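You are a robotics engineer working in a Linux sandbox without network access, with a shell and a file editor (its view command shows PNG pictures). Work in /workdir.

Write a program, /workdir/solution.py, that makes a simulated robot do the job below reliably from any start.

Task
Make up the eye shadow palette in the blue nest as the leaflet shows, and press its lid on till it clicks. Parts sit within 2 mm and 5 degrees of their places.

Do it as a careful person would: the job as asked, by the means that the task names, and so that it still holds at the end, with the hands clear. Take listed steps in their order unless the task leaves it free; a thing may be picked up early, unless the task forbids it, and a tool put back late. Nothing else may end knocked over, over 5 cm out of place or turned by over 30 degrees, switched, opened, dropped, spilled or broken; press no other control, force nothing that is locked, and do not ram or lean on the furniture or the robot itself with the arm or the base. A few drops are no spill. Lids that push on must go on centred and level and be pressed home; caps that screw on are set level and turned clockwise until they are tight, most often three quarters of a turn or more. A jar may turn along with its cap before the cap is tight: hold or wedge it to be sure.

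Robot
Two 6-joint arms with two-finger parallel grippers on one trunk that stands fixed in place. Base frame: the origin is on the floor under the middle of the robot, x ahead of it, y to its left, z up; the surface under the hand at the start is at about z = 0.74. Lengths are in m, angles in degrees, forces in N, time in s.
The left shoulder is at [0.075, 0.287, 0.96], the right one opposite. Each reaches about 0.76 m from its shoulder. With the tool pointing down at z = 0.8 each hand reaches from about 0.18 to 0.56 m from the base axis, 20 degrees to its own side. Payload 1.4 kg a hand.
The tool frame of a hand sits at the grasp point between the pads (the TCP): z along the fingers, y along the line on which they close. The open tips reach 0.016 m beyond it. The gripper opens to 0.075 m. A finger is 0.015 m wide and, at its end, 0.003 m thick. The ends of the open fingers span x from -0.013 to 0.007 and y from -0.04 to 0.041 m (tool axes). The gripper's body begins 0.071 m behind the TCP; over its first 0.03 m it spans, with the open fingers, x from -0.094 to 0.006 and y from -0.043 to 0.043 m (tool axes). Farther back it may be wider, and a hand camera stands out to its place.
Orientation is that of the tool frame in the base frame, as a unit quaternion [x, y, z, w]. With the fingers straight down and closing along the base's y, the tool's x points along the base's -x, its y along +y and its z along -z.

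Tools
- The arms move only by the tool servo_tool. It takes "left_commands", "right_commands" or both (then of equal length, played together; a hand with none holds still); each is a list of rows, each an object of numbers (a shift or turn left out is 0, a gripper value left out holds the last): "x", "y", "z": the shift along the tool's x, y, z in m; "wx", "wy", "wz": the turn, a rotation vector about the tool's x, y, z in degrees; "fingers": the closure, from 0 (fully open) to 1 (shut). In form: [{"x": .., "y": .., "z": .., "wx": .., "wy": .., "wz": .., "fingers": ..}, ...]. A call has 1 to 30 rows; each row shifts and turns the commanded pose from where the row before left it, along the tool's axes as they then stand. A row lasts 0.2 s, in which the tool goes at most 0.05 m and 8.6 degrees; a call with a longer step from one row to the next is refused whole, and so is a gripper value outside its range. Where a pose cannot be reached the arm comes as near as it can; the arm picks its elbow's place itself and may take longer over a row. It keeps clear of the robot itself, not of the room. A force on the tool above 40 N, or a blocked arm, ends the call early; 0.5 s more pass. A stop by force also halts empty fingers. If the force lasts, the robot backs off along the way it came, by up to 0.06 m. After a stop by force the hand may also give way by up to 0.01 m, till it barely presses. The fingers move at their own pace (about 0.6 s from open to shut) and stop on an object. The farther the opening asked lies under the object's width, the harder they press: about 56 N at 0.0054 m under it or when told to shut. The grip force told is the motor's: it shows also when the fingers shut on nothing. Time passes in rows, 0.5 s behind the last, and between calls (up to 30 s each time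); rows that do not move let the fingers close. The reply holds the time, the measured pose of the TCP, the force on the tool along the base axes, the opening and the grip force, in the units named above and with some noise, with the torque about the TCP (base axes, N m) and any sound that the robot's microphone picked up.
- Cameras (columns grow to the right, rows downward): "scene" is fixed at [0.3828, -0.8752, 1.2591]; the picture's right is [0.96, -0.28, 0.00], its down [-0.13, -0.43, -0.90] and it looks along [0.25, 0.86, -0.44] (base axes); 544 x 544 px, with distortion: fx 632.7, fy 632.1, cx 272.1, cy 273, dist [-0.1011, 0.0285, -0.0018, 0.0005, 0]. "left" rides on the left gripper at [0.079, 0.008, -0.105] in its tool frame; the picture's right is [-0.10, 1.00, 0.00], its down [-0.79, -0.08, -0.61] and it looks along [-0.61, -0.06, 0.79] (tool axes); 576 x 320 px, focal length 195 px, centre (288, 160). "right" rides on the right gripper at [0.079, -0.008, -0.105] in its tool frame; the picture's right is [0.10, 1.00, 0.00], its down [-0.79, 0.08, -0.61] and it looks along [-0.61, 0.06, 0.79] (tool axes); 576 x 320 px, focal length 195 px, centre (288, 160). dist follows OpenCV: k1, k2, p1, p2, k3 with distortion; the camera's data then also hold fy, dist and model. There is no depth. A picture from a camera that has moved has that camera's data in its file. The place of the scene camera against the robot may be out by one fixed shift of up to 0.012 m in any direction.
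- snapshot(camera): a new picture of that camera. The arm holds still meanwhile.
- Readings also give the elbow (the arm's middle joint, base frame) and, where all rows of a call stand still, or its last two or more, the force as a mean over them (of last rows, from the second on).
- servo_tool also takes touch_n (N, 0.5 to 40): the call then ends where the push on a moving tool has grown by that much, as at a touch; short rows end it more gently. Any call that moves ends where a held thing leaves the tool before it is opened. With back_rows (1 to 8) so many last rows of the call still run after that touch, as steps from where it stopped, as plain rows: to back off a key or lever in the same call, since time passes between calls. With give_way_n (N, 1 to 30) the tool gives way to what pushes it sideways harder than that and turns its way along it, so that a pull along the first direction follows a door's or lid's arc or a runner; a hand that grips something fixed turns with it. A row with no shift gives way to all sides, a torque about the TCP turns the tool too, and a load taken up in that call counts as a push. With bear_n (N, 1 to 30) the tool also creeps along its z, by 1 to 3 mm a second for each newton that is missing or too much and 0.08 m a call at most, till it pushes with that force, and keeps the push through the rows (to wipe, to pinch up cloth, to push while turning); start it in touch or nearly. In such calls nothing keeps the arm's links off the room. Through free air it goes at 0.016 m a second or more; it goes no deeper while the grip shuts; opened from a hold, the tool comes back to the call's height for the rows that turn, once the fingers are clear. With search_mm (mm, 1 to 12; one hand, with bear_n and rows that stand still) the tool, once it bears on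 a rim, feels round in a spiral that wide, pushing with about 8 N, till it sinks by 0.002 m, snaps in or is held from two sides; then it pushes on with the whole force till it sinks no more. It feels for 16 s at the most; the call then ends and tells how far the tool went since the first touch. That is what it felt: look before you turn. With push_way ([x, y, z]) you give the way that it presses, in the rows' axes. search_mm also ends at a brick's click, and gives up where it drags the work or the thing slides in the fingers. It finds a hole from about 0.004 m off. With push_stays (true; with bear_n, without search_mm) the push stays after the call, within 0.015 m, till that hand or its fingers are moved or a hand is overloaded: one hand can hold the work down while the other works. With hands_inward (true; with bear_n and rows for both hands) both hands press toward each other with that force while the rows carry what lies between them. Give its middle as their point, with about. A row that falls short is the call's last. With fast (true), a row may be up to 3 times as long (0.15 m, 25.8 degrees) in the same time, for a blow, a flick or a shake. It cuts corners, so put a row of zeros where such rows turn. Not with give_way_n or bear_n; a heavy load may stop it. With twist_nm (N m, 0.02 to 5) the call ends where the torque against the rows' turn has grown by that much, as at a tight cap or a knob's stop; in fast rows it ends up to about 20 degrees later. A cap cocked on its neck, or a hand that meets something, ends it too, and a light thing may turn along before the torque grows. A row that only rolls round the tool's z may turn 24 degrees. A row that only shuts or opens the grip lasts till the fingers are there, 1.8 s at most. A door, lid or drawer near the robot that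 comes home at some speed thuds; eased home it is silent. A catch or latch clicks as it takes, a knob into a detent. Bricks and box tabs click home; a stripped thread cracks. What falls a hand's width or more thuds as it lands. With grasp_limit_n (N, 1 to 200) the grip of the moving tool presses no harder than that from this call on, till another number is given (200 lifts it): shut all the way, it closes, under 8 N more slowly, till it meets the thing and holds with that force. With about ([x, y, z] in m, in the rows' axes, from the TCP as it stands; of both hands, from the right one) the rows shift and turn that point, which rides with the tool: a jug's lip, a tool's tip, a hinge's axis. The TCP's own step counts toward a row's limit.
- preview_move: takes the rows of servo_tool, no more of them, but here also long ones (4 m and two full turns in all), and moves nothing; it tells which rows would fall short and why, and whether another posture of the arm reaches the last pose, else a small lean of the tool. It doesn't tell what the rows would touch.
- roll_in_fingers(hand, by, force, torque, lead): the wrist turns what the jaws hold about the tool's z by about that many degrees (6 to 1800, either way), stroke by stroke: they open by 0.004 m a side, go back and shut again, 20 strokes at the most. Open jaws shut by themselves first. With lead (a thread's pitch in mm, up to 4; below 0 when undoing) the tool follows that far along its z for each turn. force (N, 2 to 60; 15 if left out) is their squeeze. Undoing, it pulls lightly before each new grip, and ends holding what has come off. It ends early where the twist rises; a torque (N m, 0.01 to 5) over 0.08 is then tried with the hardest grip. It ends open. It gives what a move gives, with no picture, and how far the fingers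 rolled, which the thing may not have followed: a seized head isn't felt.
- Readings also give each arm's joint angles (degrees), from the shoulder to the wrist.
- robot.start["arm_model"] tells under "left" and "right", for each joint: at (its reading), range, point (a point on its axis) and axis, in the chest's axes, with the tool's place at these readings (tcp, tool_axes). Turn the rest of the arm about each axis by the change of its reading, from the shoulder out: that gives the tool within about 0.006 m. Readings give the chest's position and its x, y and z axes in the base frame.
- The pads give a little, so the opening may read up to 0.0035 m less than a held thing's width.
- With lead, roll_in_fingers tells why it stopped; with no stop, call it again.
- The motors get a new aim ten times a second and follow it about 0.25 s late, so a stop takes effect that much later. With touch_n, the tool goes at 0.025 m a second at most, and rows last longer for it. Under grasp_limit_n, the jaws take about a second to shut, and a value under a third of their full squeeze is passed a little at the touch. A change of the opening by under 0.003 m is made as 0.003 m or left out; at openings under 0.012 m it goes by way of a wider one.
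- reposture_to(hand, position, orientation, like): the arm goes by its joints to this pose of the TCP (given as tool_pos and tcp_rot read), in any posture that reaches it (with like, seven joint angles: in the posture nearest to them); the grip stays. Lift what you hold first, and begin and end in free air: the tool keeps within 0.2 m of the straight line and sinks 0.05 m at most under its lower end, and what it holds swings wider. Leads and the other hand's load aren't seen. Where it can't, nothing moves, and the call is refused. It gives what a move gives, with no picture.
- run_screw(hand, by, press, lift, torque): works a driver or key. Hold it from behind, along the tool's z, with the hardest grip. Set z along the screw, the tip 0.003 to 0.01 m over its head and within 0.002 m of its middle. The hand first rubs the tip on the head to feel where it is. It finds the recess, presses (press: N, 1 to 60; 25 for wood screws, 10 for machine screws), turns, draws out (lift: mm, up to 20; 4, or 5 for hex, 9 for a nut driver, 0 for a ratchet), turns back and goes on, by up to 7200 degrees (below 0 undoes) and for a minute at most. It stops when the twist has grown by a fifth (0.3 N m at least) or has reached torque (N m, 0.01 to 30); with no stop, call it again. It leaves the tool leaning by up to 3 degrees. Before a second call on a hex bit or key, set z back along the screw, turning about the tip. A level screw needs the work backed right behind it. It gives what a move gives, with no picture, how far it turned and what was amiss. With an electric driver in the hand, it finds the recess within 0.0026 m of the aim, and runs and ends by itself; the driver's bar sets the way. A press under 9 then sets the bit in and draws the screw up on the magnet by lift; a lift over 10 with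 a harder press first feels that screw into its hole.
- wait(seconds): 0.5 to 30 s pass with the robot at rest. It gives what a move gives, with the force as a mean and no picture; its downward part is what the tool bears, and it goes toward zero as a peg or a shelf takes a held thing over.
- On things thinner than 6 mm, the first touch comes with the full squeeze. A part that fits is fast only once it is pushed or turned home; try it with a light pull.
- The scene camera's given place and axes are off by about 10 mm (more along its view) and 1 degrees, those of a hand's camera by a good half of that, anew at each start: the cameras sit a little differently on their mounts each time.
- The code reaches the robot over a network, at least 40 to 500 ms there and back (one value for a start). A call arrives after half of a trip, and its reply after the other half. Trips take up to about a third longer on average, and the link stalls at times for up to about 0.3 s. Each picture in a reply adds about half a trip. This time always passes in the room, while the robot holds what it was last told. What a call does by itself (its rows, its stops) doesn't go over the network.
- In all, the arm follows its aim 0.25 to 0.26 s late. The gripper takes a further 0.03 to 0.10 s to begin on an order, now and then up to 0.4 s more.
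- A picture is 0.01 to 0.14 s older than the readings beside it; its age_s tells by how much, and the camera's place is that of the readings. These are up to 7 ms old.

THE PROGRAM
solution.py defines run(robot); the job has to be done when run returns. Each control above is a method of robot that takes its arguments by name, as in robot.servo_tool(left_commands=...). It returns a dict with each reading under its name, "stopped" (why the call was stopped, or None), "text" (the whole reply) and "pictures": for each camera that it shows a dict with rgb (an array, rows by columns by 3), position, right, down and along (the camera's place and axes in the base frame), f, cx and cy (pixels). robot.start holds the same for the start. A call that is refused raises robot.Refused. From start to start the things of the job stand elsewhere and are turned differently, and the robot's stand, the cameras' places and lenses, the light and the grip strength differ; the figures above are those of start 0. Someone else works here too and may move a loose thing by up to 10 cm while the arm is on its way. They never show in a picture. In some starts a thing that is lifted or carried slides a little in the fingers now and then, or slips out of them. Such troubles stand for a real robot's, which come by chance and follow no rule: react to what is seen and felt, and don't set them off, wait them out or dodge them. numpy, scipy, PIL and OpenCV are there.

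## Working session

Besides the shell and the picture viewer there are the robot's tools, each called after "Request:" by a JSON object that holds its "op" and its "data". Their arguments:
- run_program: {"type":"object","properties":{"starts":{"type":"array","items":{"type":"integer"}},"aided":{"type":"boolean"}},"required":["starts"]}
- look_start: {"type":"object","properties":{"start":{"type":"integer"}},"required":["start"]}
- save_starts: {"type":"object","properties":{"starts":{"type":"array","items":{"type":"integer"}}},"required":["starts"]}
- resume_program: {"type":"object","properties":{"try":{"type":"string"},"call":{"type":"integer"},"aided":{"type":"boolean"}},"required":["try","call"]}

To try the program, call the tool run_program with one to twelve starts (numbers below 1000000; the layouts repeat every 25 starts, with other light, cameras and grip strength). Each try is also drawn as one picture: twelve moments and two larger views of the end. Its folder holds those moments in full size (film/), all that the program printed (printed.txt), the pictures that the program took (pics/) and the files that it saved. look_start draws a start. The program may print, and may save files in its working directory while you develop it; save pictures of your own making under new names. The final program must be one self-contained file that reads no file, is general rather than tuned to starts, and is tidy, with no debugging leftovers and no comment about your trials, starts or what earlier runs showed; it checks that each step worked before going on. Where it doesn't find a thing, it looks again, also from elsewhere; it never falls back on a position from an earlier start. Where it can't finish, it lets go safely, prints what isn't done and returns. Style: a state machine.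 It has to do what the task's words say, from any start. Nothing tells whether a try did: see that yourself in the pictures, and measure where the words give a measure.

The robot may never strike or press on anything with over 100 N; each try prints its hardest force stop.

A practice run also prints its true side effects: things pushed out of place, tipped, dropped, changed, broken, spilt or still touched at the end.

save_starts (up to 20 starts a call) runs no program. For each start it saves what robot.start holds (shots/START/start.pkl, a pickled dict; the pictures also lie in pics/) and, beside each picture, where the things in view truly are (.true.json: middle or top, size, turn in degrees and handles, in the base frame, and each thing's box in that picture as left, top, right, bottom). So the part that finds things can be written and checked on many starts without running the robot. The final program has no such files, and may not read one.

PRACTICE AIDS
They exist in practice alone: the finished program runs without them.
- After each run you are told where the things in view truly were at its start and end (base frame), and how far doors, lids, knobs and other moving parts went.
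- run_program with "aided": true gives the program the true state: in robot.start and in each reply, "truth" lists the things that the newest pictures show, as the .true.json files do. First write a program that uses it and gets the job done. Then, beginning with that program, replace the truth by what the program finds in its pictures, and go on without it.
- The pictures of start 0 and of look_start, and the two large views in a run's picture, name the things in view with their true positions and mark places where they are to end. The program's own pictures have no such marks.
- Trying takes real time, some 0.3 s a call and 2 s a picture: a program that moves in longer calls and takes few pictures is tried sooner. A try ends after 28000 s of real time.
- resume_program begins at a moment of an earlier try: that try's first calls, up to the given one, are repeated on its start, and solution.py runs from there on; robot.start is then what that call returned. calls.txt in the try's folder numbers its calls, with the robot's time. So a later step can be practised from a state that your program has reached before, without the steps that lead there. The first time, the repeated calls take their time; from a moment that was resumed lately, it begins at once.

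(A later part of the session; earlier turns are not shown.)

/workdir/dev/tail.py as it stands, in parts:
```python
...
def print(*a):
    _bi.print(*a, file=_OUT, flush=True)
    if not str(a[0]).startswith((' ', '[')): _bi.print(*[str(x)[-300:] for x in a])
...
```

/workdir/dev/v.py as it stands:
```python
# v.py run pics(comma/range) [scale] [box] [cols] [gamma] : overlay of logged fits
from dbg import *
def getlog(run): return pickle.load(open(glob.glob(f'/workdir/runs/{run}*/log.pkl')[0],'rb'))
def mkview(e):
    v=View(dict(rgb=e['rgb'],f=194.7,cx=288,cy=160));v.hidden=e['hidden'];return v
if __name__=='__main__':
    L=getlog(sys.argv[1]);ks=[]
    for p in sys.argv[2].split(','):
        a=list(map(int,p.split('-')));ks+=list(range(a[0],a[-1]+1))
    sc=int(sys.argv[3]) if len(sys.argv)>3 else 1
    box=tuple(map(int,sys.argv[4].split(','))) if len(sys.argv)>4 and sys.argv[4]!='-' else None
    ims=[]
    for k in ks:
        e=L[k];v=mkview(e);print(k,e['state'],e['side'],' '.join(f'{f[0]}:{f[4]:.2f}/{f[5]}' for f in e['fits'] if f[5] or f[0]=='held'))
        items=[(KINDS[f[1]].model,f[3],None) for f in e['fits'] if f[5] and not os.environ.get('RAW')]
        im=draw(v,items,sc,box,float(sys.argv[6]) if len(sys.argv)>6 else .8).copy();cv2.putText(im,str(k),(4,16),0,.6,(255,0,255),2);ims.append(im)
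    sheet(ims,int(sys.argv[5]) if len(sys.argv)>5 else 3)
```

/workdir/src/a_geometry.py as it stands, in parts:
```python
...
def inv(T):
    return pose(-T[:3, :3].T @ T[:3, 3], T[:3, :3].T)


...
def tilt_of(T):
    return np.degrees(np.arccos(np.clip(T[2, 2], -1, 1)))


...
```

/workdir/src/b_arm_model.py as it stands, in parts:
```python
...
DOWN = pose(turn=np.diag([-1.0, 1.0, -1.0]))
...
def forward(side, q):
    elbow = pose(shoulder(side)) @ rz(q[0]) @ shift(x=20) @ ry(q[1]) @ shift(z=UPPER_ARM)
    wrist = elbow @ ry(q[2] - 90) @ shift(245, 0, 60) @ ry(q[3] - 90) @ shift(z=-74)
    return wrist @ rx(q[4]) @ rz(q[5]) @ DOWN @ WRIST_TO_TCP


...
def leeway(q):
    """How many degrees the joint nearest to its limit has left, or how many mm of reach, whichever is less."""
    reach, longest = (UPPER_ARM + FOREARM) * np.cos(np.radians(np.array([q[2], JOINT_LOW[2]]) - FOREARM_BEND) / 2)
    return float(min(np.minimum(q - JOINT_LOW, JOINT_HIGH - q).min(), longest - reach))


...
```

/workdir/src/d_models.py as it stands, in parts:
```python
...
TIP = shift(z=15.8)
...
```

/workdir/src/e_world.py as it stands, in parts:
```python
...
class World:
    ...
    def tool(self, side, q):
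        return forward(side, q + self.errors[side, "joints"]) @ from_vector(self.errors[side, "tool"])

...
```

View /tmp/b.png

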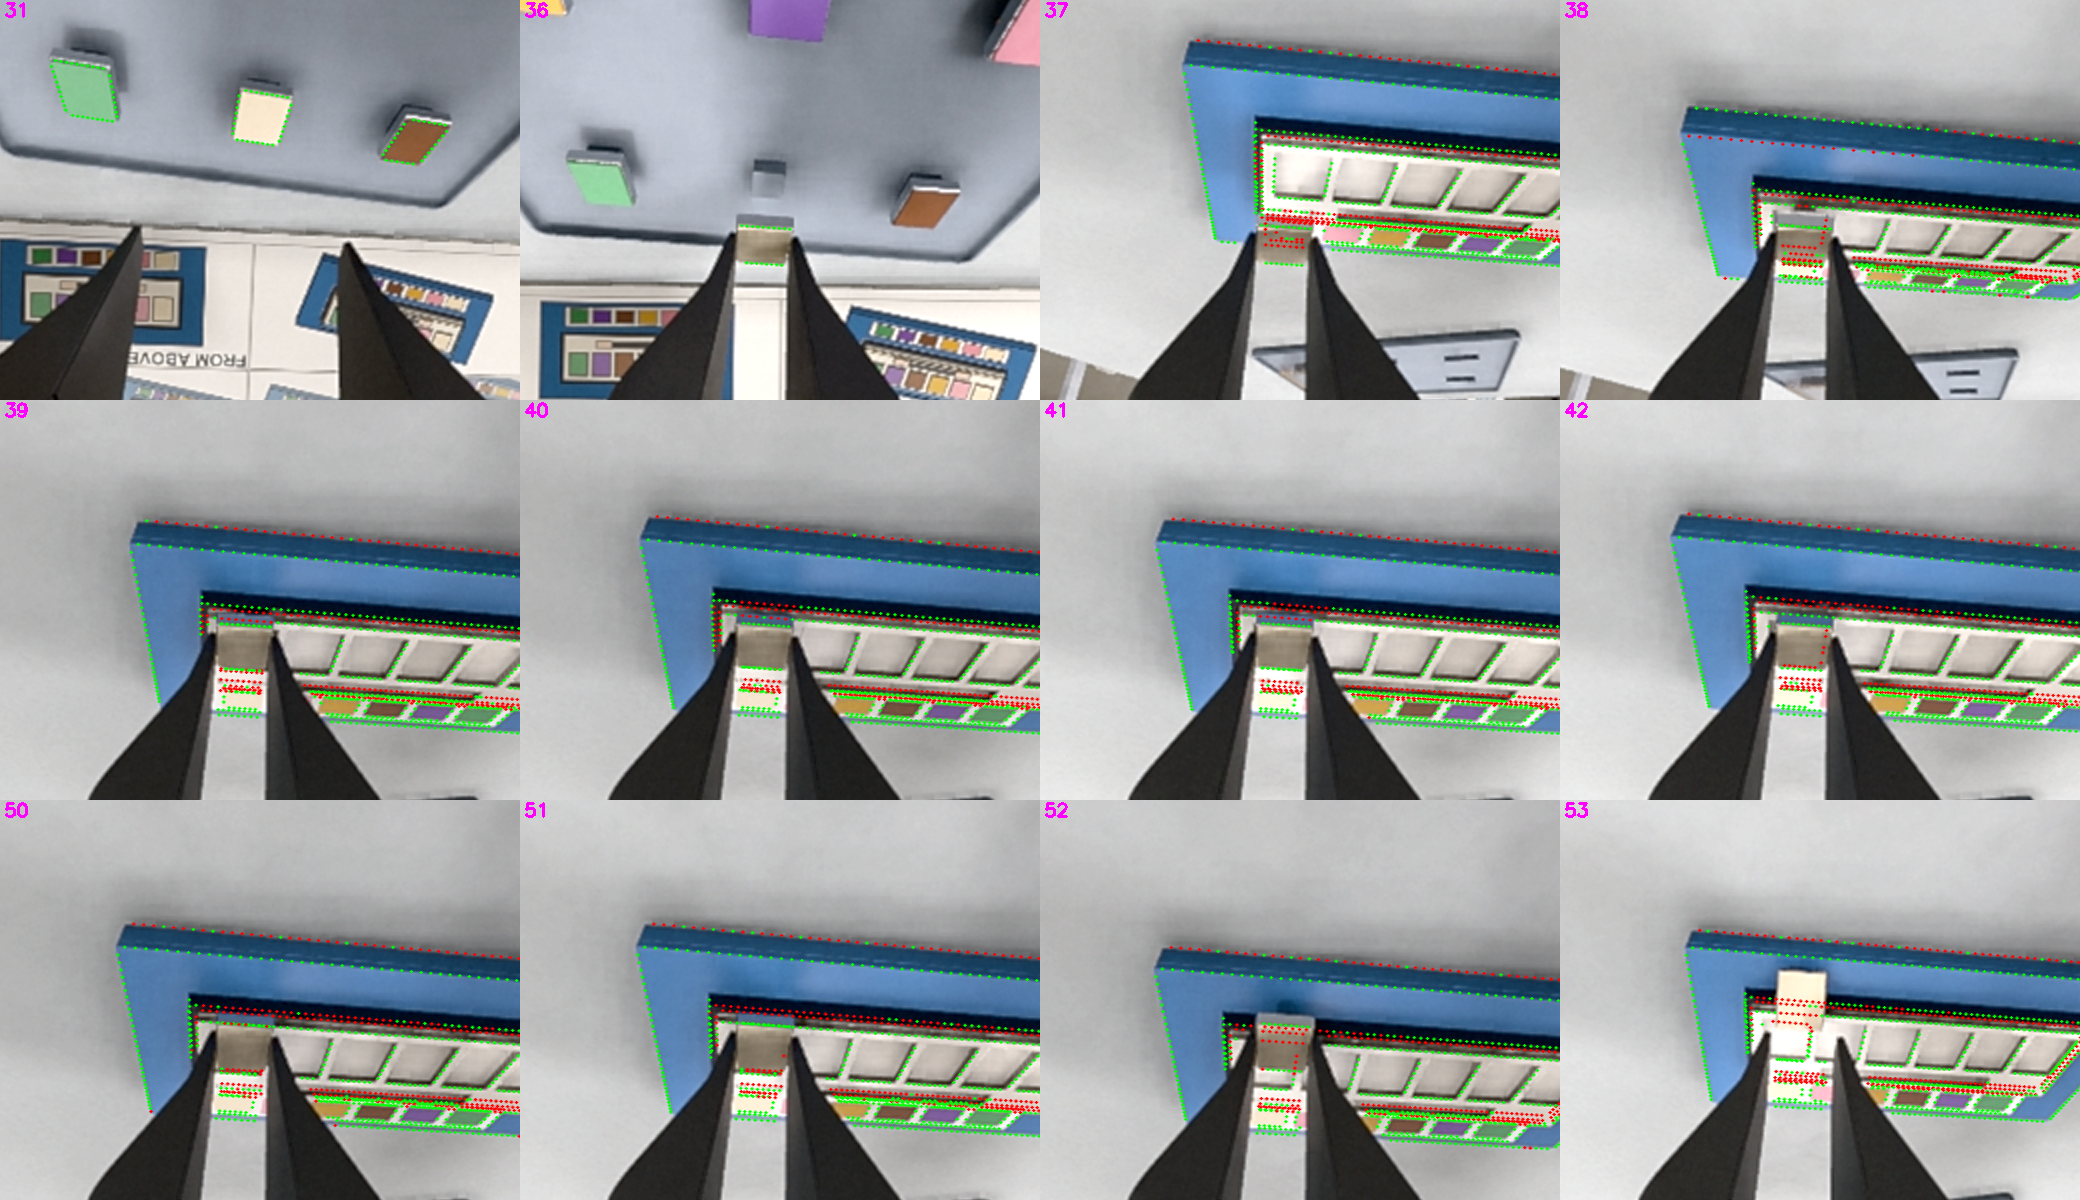

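```bash
cd /workdir/dev && grep -B1 "approach cream c76" ../runs/036_start11/dev.txt; cat > t24.py <<'E'
from v import *
L=getlog(sys.argv[1])
for k in range(int(sys.argv[2]),int(sys.argv[3])):
    e=L[k];tool=e['cam']@inv(e['mount']);print(k,e['state'],e['side'],'q',e['q'],'lee %.1f'%leeway(e['q']),'tip',(tool@TIP)[:3,3],'read',(forward(e['side'],e['q'])@TIP)[:3,3],'tilt %.0f'%tilt_of(tool@DOWN))
E
python t24.py 036_start11 35 54
```

```text
  plan right 13 True (270, 22, 0, 0) [481.5  57.9]
[approach cream c76 p32]
35 approach cream right q [ 4.31 63.56 55.12 41.12 -4.17 -7.88] lee 32.2 tip [ 611.86 -259.24  758.08] read [ 606.61 -266.04  757.21] tilt 22
36 grasp cream right q [ 4.27 62.1  51.75 46.53 -4.11 -7.98] lee 27.1 tip [ 610.84 -259.66  784.85] read [ 605.56 -266.24  783.45] tilt 21
37 bring cream right q [38.67 61.72 49.34 49.32  7.84 21.5 ] lee 23.7 tip [485.77  58.47 798.28] read [484.06  50.77 797.56] tilt 22
38 bring cream right q [38.26 57.22 61.66 41.71  8.93 22.58] lee 40.7 tip [474.73  45.91 782.07] read [470.85  38.74 781.68] tilt 22
39 bring cream right q [39.43 75.01 27.69 66.11  4.82 22.2 ] lee 2.8 tip [477.56  47.31 772.13] read [475.61  40.17 773.05] tilt 13
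40 bring cream right q [39.77 76.91 23.88 68.33  4.95 22.12] lee 1.0 tip [476.05  49.99 772.65] read [473.61  43.25 772.94] tilt 13
41 bring cream right q [40.01 77.6  22.47 69.27  4.69 21.66] lee 0.5 tip [474.65  50.73 772.  ] read [472.    44.16 772.92] tilt 13
42 bring cream right q [40.11 76.37 24.89 67.84  4.75 21.54] lee 1.4 tip [474.14  51.62 772.28] read [471.33  45.12 773.34] tilt 13
43 bring cream right q [40.16 77.21 23.17 68.96  4.65 21.45] lee 0.7 tip [473.49  51.85 772.29] read [470.8   45.06 773.32] tilt 13
44 bring cream right q [40.18 76.6  24.43 68.43  4.69 21.59] lee 1.2 tip [472.67  51.47 772.17] read [469.97  44.54 773.22] tilt 13
45 bring cream right q [40.02 78.69 20.28 70.3   4.55 21.6 ] lee -0.7 tip [475.38  51.36 771.95] read [473.04  44.55 772.93] tilt 13
46 bring cream right q [39.88 76.55 24.63 68.06  4.83 22.03] lee 1.3 tip [474.67  50.28 772.09] read [472.5   43.21 772.83] tilt 13
47 bring cream right q [39.81 77.1  23.48 69.01  4.91 22.21] lee 0.8 tip [474.16  49.1  772.23] read [472.02  42.06 772.92] tilt 13
48 bring cream right q [39.8  76.54 24.65 68.29  4.87 21.96] lee 1.3 tip [474.18  49.05 772.13] read [472.05  42.07 772.82] tilt 13
49 bring cream right q [39.78 76.56 24.61 68.31  4.87 21.97] lee 1.3 tip [474.46  48.91 772.02] read [472.15  41.97 772.82] tilt 13
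50 bring cream right q [39.77 75.38 27.03 67.07  4.87 21.98] lee 2.4 tip [473.65  48.16 771.87] read [471.35  41.17 772.62] tilt 13
51 bring cream right q [39.8  75.82 26.13 67.63  4.89 21.96] lee 2.0 tip [473.4   48.36 772.08] read [471.12  41.36 772.62] tilt 13
52 bring cream right q [40.12 76.34 24.93 70.65  3.94 21.84] lee 1.4 tip [465.62  41.81 772.49] read [463.29  34.86 773.29] tilt 10
53 inspect cream right q [40.05 73.07 25.89 73.45  3.9  21.88] lee 1.9 tip [461.26  36.56 797.36] read [458.6   29.86 798.07] tilt 10
```

```bash
cd /workdir; wc -l src/*.py; ls dev; ls runs | tail -30
```

```text
  120 src/a_geometry.py
   70 src/b_arm_model.py
  166 src/c_fit.py
  159 src/d_models.py
  122 src/e_world.py
  146 src/f_arm.py
   93 src/g_find.py
   90 src/h_plan.py
  136 src/i_sight.py
  397 src/j_job.py
 1499 total
__pycache__
ba.py
build.sh
crop.py
d_models_G.py.txt
dbg.py
ed.py
err1.py
err2.py
f2.py
fake.py
finger_ba.py
finger_ba2.py
geo_ba.py
i_job_v0.txt
kin0.py
lay.py
lib0.py
m1.py
m2.py
m3.py
m4.py
mont.py
nest1.py
p1.py
p2.py
p3.py
pv.py
pv2.py
pv3.py
reach1.py
reach2.py
reach3.py
s1.py
s2.py
stat.py
t10.py
t11.py
t12.py
t13.py
t14.py
t2.py
t20.py
t21.py
t22.py
t23.py
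t24.py
t3.py
t4.py
t5.py
t6.py
t7.py
t8.py
t9.py
t_find.py
tail.py
v.py
vis0.py
x1.py
x2.py
x3.py
x4.py
x_lag.py
028_start7
028_start8
029_start1
030_start1
031_start7
032_start12
032_start14
032_start2
032_start5
032_start6
032_start7
033_start7
034_start14
034_start7
035_start12
035_start14
035_start19
035_start7
036_start10
036_start11
036_start13
036_start15
036_start16
036_start17
036_start18
036_start20
036_start21
036_start22
036_start23
036_start3
```

```bash
cd /workdir; cat src/j_job.py
```

```text
# ---------------------------------------------------------------- the job

PINCH = 4.6
DETOUR_COST = 14.0
LOOKOUTS = [(x, y) for x in (300, 430, 560) for y in (-360, -180, 0, 180, 360)]
NUDGED = spread(0.5, 0.5, 0, 0, 0, 0.3)
LET_GO = spread(1.5, 1.5, 2.0, 4, 4, 3)
SEATED = spread(0.5, 0.5, 0.1, 0.1, 0.1, 0.3)


class Job:
    """The state machine. Each state does one step, checks it and returns the next state."""

    def __init__(self, robot):
        self.world = World()
        self.sight = Sight(self.world)
        self.arms = [Arm(robot, self.world, side) for side in SIDE]
        self.done, self.doubted, self.trays, self.tries = [], [], [], collections.Counter()
        self.whereabouts = {name: (430, 0) if name == "nest" else (520, 320 if kind.length > 100 else -320) for name, kind in KINDS.items()}
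        self.part = self.wanted = self.plan = self.arm = None
        self.direct, self.turn, self.lead, self.landings, self.rise = True, 0, np.zeros(3), 0, 0.0

    def count_try(self, what, limit):
        self.tries[self.part, what] += 1
        if self.tries[self.part, what] > limit:
            raise Stuck(f"too many tries to {what} the {self.part or 'palette'}")

    def take_over(self, arm):
        """Parks the other hand, so that this one has the table to itself."""
        for other in self.arms:
            park = flat(290, SIDE[other.side] * 380, 950, 0) @ DOWN
            if other is not arm and norm((other.tool - park)[:3, 3]) > 60:
                other.travel(park, step=45)
        self.arm = arm

    def look_at(self, points, nearest, arms=(), anew=False):
        """Moves the loaded hand, or else the better placed one, to see the points; tells whether it could."""
        arms = arms or [arm for arm in self.arms if arm.load] or self.arms
        options = [(*vantage(arm, points, nearest, anew), arm) for arm in arms]
        _, tool, arm = min(options, key=lambda o: o[0] + 8 * (o[2] is not self.arm) - SIDE[o[2].side] * points[:, 1].mean() / 15)
        if tool is not None:
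            self.take_over(arm)
            arm.travel(tool, opening=None if arm.load else WIDEST)
        return tool is not None and (arm.calibrated or arm.calibrate(arm.look()))

    def outline_of(self, name, margin=0):
        return carry(self.world.pose(name), rectangle(KINDS[name].length + 2 * margin, KINDS[name].width + 2 * margin))

    def missing(self, name):
        """Gives up what is known of a thing's place, and goes on to look for it."""
        if self.world.knows(name):
            self.whereabouts[name] = self.world.pose(name)[:2, 3]
        self.sight.lose(name)
        self.wanted = name
        return self.search

    def take_stock(self, wanted):
        """Brings what is known up to date with the hand's picture; gives the places that look like the wanted thing."""
        world, arm = self.world, self.arm
        view, seen = self.sight.observe(arm)
        for name in set(world.poses) - world.nested - seen:
            T = inv(arm.camera) @ world.pose(name)
            if norm(T[:3, 3]) < 350 and in_frame(view, T, name):
                self.sight.lose(name)
        unknown = [name for name in KINDS if name not in world.poses and not (arm.load and arm.load.name == name)]
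        return {name: self.sight.discover(arm, view, name) for name in unknown}[wanted]

    def at_part(self, height):
        """The tool pose this high over the planned grip."""
        return shift(z=height) @ levelled(self.world.pose(self.part)) @ self.plan.grip.tool

    def seats(self):
        return [levelled(self.world.seat(self.part)) @ rz(turn) for turn in KINDS[self.part].turns]

    def free_spots(self):
        """Poses on the bare table at which the part can be put down."""
        world, kind = self.world, KINDS[self.part]
        taken = self.trays + [self.outline_of(name, 8) for name in KINDS if world.knows(name) and name != self.part]
        places = itertools.product(range(440, 270, -32), range(-360, 361, 60), range(0, 360, 30))
        spots = (flat(x, y, TABLE + kind.height, yaw) for x, y, yaw in places)
        room = rectangle(kind.length + 50, kind.width + 50)
        return [spot for spot in spots if not any(overlap(carry(spot, room), other) for other in taken)]

    def over_seat(self, height, aside=(0, 0, 0)):
        """The tool pose that holds the part's foot this high over the rim of its seat."""
        x, y, yaw = self.lead + aside
        seat = levelled(self.world.seat(self.part)) @ flat(x, y, KINDS[self.part].sink + height, yaw)
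        return seat @ rz(self.turn) @ inv(self.arm.load.T)

    def seat_in_reach(self):
        """Chooses which way round the held part goes in; tells whether the arm can put it there."""
        arm = self.arm
        costs = {turn: strain(arm, self.world.seat(self.part) @ rz(turn) @ inv(arm.load.T), 1.5) for turn in KINDS[self.part].turns}
        self.turn = min(costs, key=costs.get)
        return costs[self.turn] < np.inf

    def held_off_seat(self):
        return self.world.off_seat(self.part, self.arm.tool @ self.arm.load.T)

    def correct_aim(self, aside=(0, 0, 0)):
        """Learns from where the held part has come down."""
        off = self.held_off_seat()
        self.landings += 1
        miss = np.array([off[0, 3], off[1, 3], yaw_of(off)]) - aside
        self.lead = np.clip(self.lead - max(1 / (self.landings + 0.3), 0.35) * miss, -5, 5)

    def is_seated(self, name):
        kind = KINDS[name]
        off = self.world.off_seat(name, self.world.pose(name))
        print("  lies ", name, to_vector(off))  # DEV
        height = off[2, 3] if kind.small else carry(off, kind.corners[:4])[:, 2].max()
        return np.abs(off[:2, 3]).max() < 2.2 and abs(yaw_of(off)) < 5 and height < (3.2 if name == "lid" else 0.45 * kind.sink)

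    def watch(self, needed=("nest",)):
        """Looks at the held part and the nest; gives the state that deals with it if either is gone."""
        arm, span = self.arm, self.plan.grip.span
        seen = self.sight.observe(arm, ["nest"] + self.done)[1]
        if (self.part not in seen or arm.opening < span - 3) and not arm.grips(span):
            print(f"The {self.part} left the fingers.")
            self.whereabouts[self.part], arm.load = arm.tool[:2, 3], None
            self.let_go(10)
            return self.choose
        return next((self.missing(name) for name in needed if name not in seen), None)

    def let_go(self, wider):
        arm = self.arm
        arm.set_fingers(arm.opening + wider)
        arm.load = None
        arm.go(shift(z=22) @ arm.aim, shift(z=42) @ arm.aim)

    # ------------------------------------------------------------ states

    def survey(self):
        """Finds the nest and, by what lies on them, the two trays; lets each hand see the nest."""
        world = self.world
        for name in ("nest", "insert", "applicator"):
            if not world.knows(name):
                return self.missing(name)
        for arm in sorted(self.arms, key=lambda arm: arm is not self.arm):
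            if self.look_at(self.outline_of("nest"), 220, [arm]) and "nest" not in self.sight.observe(arm)[1]:
                return self.missing("nest")
        for name, beyond in (("insert", 0), ("applicator", 80)):
            T = levelled(world.pose(name))
            self.trays.append(carry(T, rectangle(240, 280, y=beyond * np.sign(T[0, 1]))))
        return self.choose

    def search(self):
        """Looks for the wanted thing from one place after another, and closer at what is like it."""
        name, world = self.wanted, self.world
        self.count_try("find what is needed for", 12)
        start, kind, tried = self.whereabouts[name], KINDS[name], []
        for x, y in [start] + sorted(LOOKOUTS, key=lambda spot: norm(np.subtract(spot, start))):
            if not self.look_at(rectangle(200, 200, x, y, 760), 290):
                continue
            for place in self.take_stock(name)[:2]:
                if world.knows(name) or any(norm((place - other)[:2, 3]) < 15 for other in tried):
                    continue
                tried.append(place)
                if self.look_at(carry(place, rectangle(kind.length + 40, kind.width + 40)), 160):
                    self.take_stock(name)
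            if world.knows(name):
                return self.bring if self.arm.load else self.choose if self.trays else self.survey
        raise Stuck(f"the {name} is nowhere to be seen")

    def choose(self):
        """Picks the next part, and the hand and grip that carry it to its seat or to a place for a new grip."""
        world = self.world
        self.part = part = next((name for name in PARTS if name not in self.done), None)
        if part is None:
            return self.press
        for name in ("nest", part):
            if not world.knows(name):
                return self.missing(name)
        self.count_try("reach", 12)
        if part not in world.nested and norm(world.off_seat(part, world.pose(part))[:3, 3]) < 8:
            self.doubted.append(part)
        if self.doubted:
            return self.inspect
        picks = holds(self.arms, part, [levelled(world.pose(part))])
        self.plan, self.direct = best_carry([pick for pick in picks if abs(pick.grip.cant) <= 6], self.seats()), True
        if self.plan.cost > DETOUR_COST:
            detour = best_detour(picks, holds(self.arms, part, self.seats()), self.free_spots())
            if detour.cost + DETOUR_COST * (1 + self.tries[part, "put aside"]) < self.plan.cost:
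                self.plan, self.direct = detour, False
        if self.plan is NO_PLAN:
            return self.missing(part)
        print("  plan", self.plan.arm.side, round(self.plan.cost), self.direct, self.plan.grip.key, self.plan.goal[:2, 3])  # DEV
        return self.approach

    def approach(self):
        """Lowers the open fingers round the part, by sight."""
        part, arm = self.part, self.plan.arm
        self.take_over(arm)
        arm.travel(self.at_part(42), opening=min(self.plan.grip.span + 10, WIDEST))
        for height in (20, 12):
            if part not in self.sight.observe(arm)[1]:
                return self.missing(part)
            if strain(arm, self.at_part(0), 2.5) == np.inf:
                return self.choose
            arm.lower(self.at_part(height))
        self.rise = 0.5
        if KINDS[part].thin and self.world.over_nest(part, self.world.pose(part)):
            self.direct = False
            return self.centre
        return self.feel if KINDS[part].thin else self.centre

    def feel(self):
        """Lowers the fingertips onto the floor beside a thin part, to know how deep they will grip it."""
        part, arm = self.part, self.arm
        if part not in self.sight.observe(arm)[1]:
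            return self.missing(part)
        on_stand = self.world.pose(part)[2, 3] > KINDS[part].stand - 5
        arm.land(self.at_part(0), OVERTRAVEL + (11 if on_stand else 3))
        if self.sight.felt_floor(arm, part):
            return self.centre
        arm.go(self.at_part(30))
        return self.missing(part)

    def centre(self):
        """Corrects the open fingers' place until they stand evenly round the part, at the right depth."""
        arm = self.arm
        for patience in np.arange(1, 2.5, 0.2):
            arm.lower(self.at_part(self.rise))
            if self.part not in self.sight.observe(arm)[1]:
                return self.missing(self.part)
            target = self.at_part(self.rise) @ TIP
            error, too_high = gap(target, arm.tool @ TIP), (arm.tool @ TIP - target)[2, 3]
            print("  off", error, round(too_high, 1))  # DEV
            if abs(error[0]) < 2.5 * patience and abs(error[1]) < 1.5 * patience and abs(too_high) < patience:
                return self.grasp
        arm.go(self.at_part(30))
        return self.choose

    def grasp(self):
        """Shuts the fingers, checks the grip's width and depth, and lifts the part straight up."""
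        arm, part, span = self.arm, self.part, self.plan.grip.span
        self.count_try("grip", 14)
        arm.set_fingers(span - PINCH)
        print("  width", round(arm.opening, 1), arm.reply[arm.side + "_grasp_force"])  # DEV
        if not arm.grips(span):
            self.let_go(14)
            return self.missing(part)
        aim = arm.aim
        arm.go(shift(z=-OVERTRAVEL) @ aim, step=3)
        too_high = (arm.tool @ TIP - self.at_part(0) @ TIP)[2, 3]
        print("  rise", (arm.tool @ TIP - self.at_part(0) @ TIP)[:3, 3])  # DEV
        if abs(too_high) > (1.3 if KINDS[part].thin else 2.0):
            arm.go(aim)
            arm.set_fingers(span + 10)
            self.rise = np.clip(self.rise - 0.5 * too_high, -1.5, 2)
            return self.centre
        lying = inv(arm.tool) @ self.world.pose(part)
        lying[1, 3] = 0
        self.sight.lose(part)
        arm.load = Load(part, lying)
        arm.go(shift(z=16) @ aim, shift(z=34) @ aim)
        return self.watch(needed=()) or (self.bring if self.direct else self.put_aside)

    def put_aside(self):
        """Sets the part down on the table, where it can be taken with a grip that reaches its seat."""
        arm = self.arm
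        self.count_try("put aside", 5)
        held = self.plan._replace(cost=0.0, grip=self.plan.grip._replace(tool=inv(arm.load.T)))
        spot = best_detour([held], holds(self.arms, self.part, self.seats()), self.free_spots()).goal
        if spot is None:
            raise Stuck(f"the seat of the {self.part} is out of reach")
        print("  spot", spot[:2, 3], round(yaw_of(spot)))  # DEV
        return self.set_down(spot) or self.choose

    def set_down(self, spot):
        arm = self.arm
        arm.travel(shift(z=30) @ spot @ inv(arm.load.T), step=22)
        trouble = self.watch(needed=())
        if trouble:
            return trouble
        tool = spot @ inv(arm.load.T)
        arm.land(shift(z=max(TABLE - arm.lowest_tip(tool), 0)) @ tool)
        self.world.put(self.part, spot @ shift(*gap(spot, arm.tool @ arm.load.T)[:2]), spread(3, 3, 1, 1, 1, 3))
        self.let_go(12)
        self.sight.observe(arm)

    def bring(self):
        """Carries the part over its seat, if the grip reaches there."""
        arm, kind = self.arm, KINDS[self.part]
        self.lead, self.landings = np.zeros(3), 0
        if not self.seat_in_reach():
            return self.put_aside
        arm.travel(self.over_seat(30), step=22)
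        arm.clicked = False
        trouble = self.watch()
        if trouble or not self.seat_in_reach():
            return trouble or self.put_aside
        print("  in hand", to_vector(arm.load.T @ self.plan.grip.tool))  # DEV
        arm.lower(self.over_seat(10, kind.border))
        return self.watch() or (self.gauge if kind.thin else self.insert)

    def gauge(self):
        """Rests a thin part on the border beside its seat, which tells exactly how far down it is held."""
        arm, kind = self.arm, KINDS[self.part]
        arm.land(self.over_seat(0, kind.border), 7)
        trouble = self.watch()
        if trouble:
            return trouble
        print("  gauge", to_vector(self.held_off_seat()))  # DEV
        arm.load.move_along_ray(arm.tool, arm.mount, self.held_off_seat()[2, 3] - kind.sink)
        self.correct_aim(kind.border)
        return self.insert

    def insert(self):
        """Lowers the part into its seat; if it stays on the rim, corrects the aim for another try."""
        arm, kind = self.arm, KINDS[self.part]
        self.count_try("seat", 45)
        arm.land(self.over_seat(0), kind.sink + 3.5)
        self.world.loosen("nest", NUDGED)
        trouble = self.watch()
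        if trouble:
            return trouble
        off = self.held_off_seat()
        print("  down ", to_vector(off), carry(off, kind.corners[:4])[:, 2].max().round(1), self.lead)  # DEV
        stop = max(0, kind.sink - kind.height + (arm.tool @ arm.load.T)[2, 3] - arm.lowest_tip(arm.tool))
        if carry(off, kind.corners[:4])[:, 2].max() < (kind.sink + stop) / 2 + 0.3:
            self.let_go(4)
            self.world.put(self.part, self.world.seat(self.part), LET_GO, nested=True)
            self.doubted = [name for name in self.done if KINDS[name].thin and self.part == "applicator"] + [self.part]
            return self.inspect
        self.correct_aim()
        if self.landings < 14:
            return self.insert
        self.doubted = list(self.done)
        return self.put_aside

    def inspect(self):
        """Checks that the doubted parts lie in their seats: from more than one side, unless one was just put there."""
        world, arm = self.world, self.arm
        names, self.doubted = self.doubted, []
        views = 1 if names == [self.part] and self.part in world.nested else 2
        for name in names:
            world.put(name, world.pose(name), LET_GO, nested=True)
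        seen = collections.Counter(self.sight.observe(arm)[1])
        for _ in range(3):
            if all(seen[name] >= views and self.is_seated(name) for name in names):
                break
            if self.look_at(np.vstack([self.outline_of(name, 12) for name in names]), 150, [arm], anew=True):
                seen.update(self.sight.observe(arm)[1])
        self.done = [name for name in self.done if name not in names]
        for name in names:
            if not seen[name]:
                self.whereabouts[name] = world.pose(name)[:2, 3]
                self.sight.lose(name)
            elif self.is_seated(name):
                self.done.append(name)
                if name != "lid":
                    world.pin(name, world.seat(name), SEATED)
        return self.choose

    def press(self):
        """Presses on the middle of the lid with shut fingers until it clicks."""
        world = self.world
        self.count_try("press", 4)
        tools = (rz(heading) @ DOWN @ ry(-lean) @ inv(TIP) for heading in range(0, 360, 30) for lean in (0, 8, 16))
        options = [(arm, tool) for tool in tools for arm in self.arms]
        top = levelled(world.pose("lid"))
        arm, tool = min(options, key=lambda o: strain(o[0], top @ o[1]) + tilt_of(o[1] @ DOWN) ** 2 / 20 + 3 * (o[0] is not self.arm))
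        self.take_over(arm)
        arm.travel(shift(z=25) @ top @ tool, opening=15)
        if "nest" not in self.sight.observe(arm)[1]:
            return self.missing("nest")
        arm.land(levelled(world.pose("lid")) @ tool)
        arm.press_till_click()
        self.sight.observe(arm)  # DEV
        self.is_seated("lid")  # DEV
        return self.finish if any(arm.clicked for arm in self.arms) else self.press

    def give_up(self):
        """Puts down what is held, and tells what is left undone."""
        arm = self.arm
        if arm and arm.load:
            spot = min(self.free_spots(), key=lambda T: strain(arm, T @ inv(arm.load.T)))
            self.set_down(spot)
        print("Not done:", ", ".join([name for name in PARTS if name not in self.done] + ["pressing the lid on"]))
        return self.finish

    def finish(self):
        """Takes both hands out of the way."""
        self.take_over(None)


def run(robot):
    job = Job(robot)
    state = job.survey
    while state:
        try:
            state = state()
        except (Stuck, robot.Refused) as reason:
            print("Stopped:", reason)
            state = None if state in (job.give_up, job.finish) else job.give_up
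```

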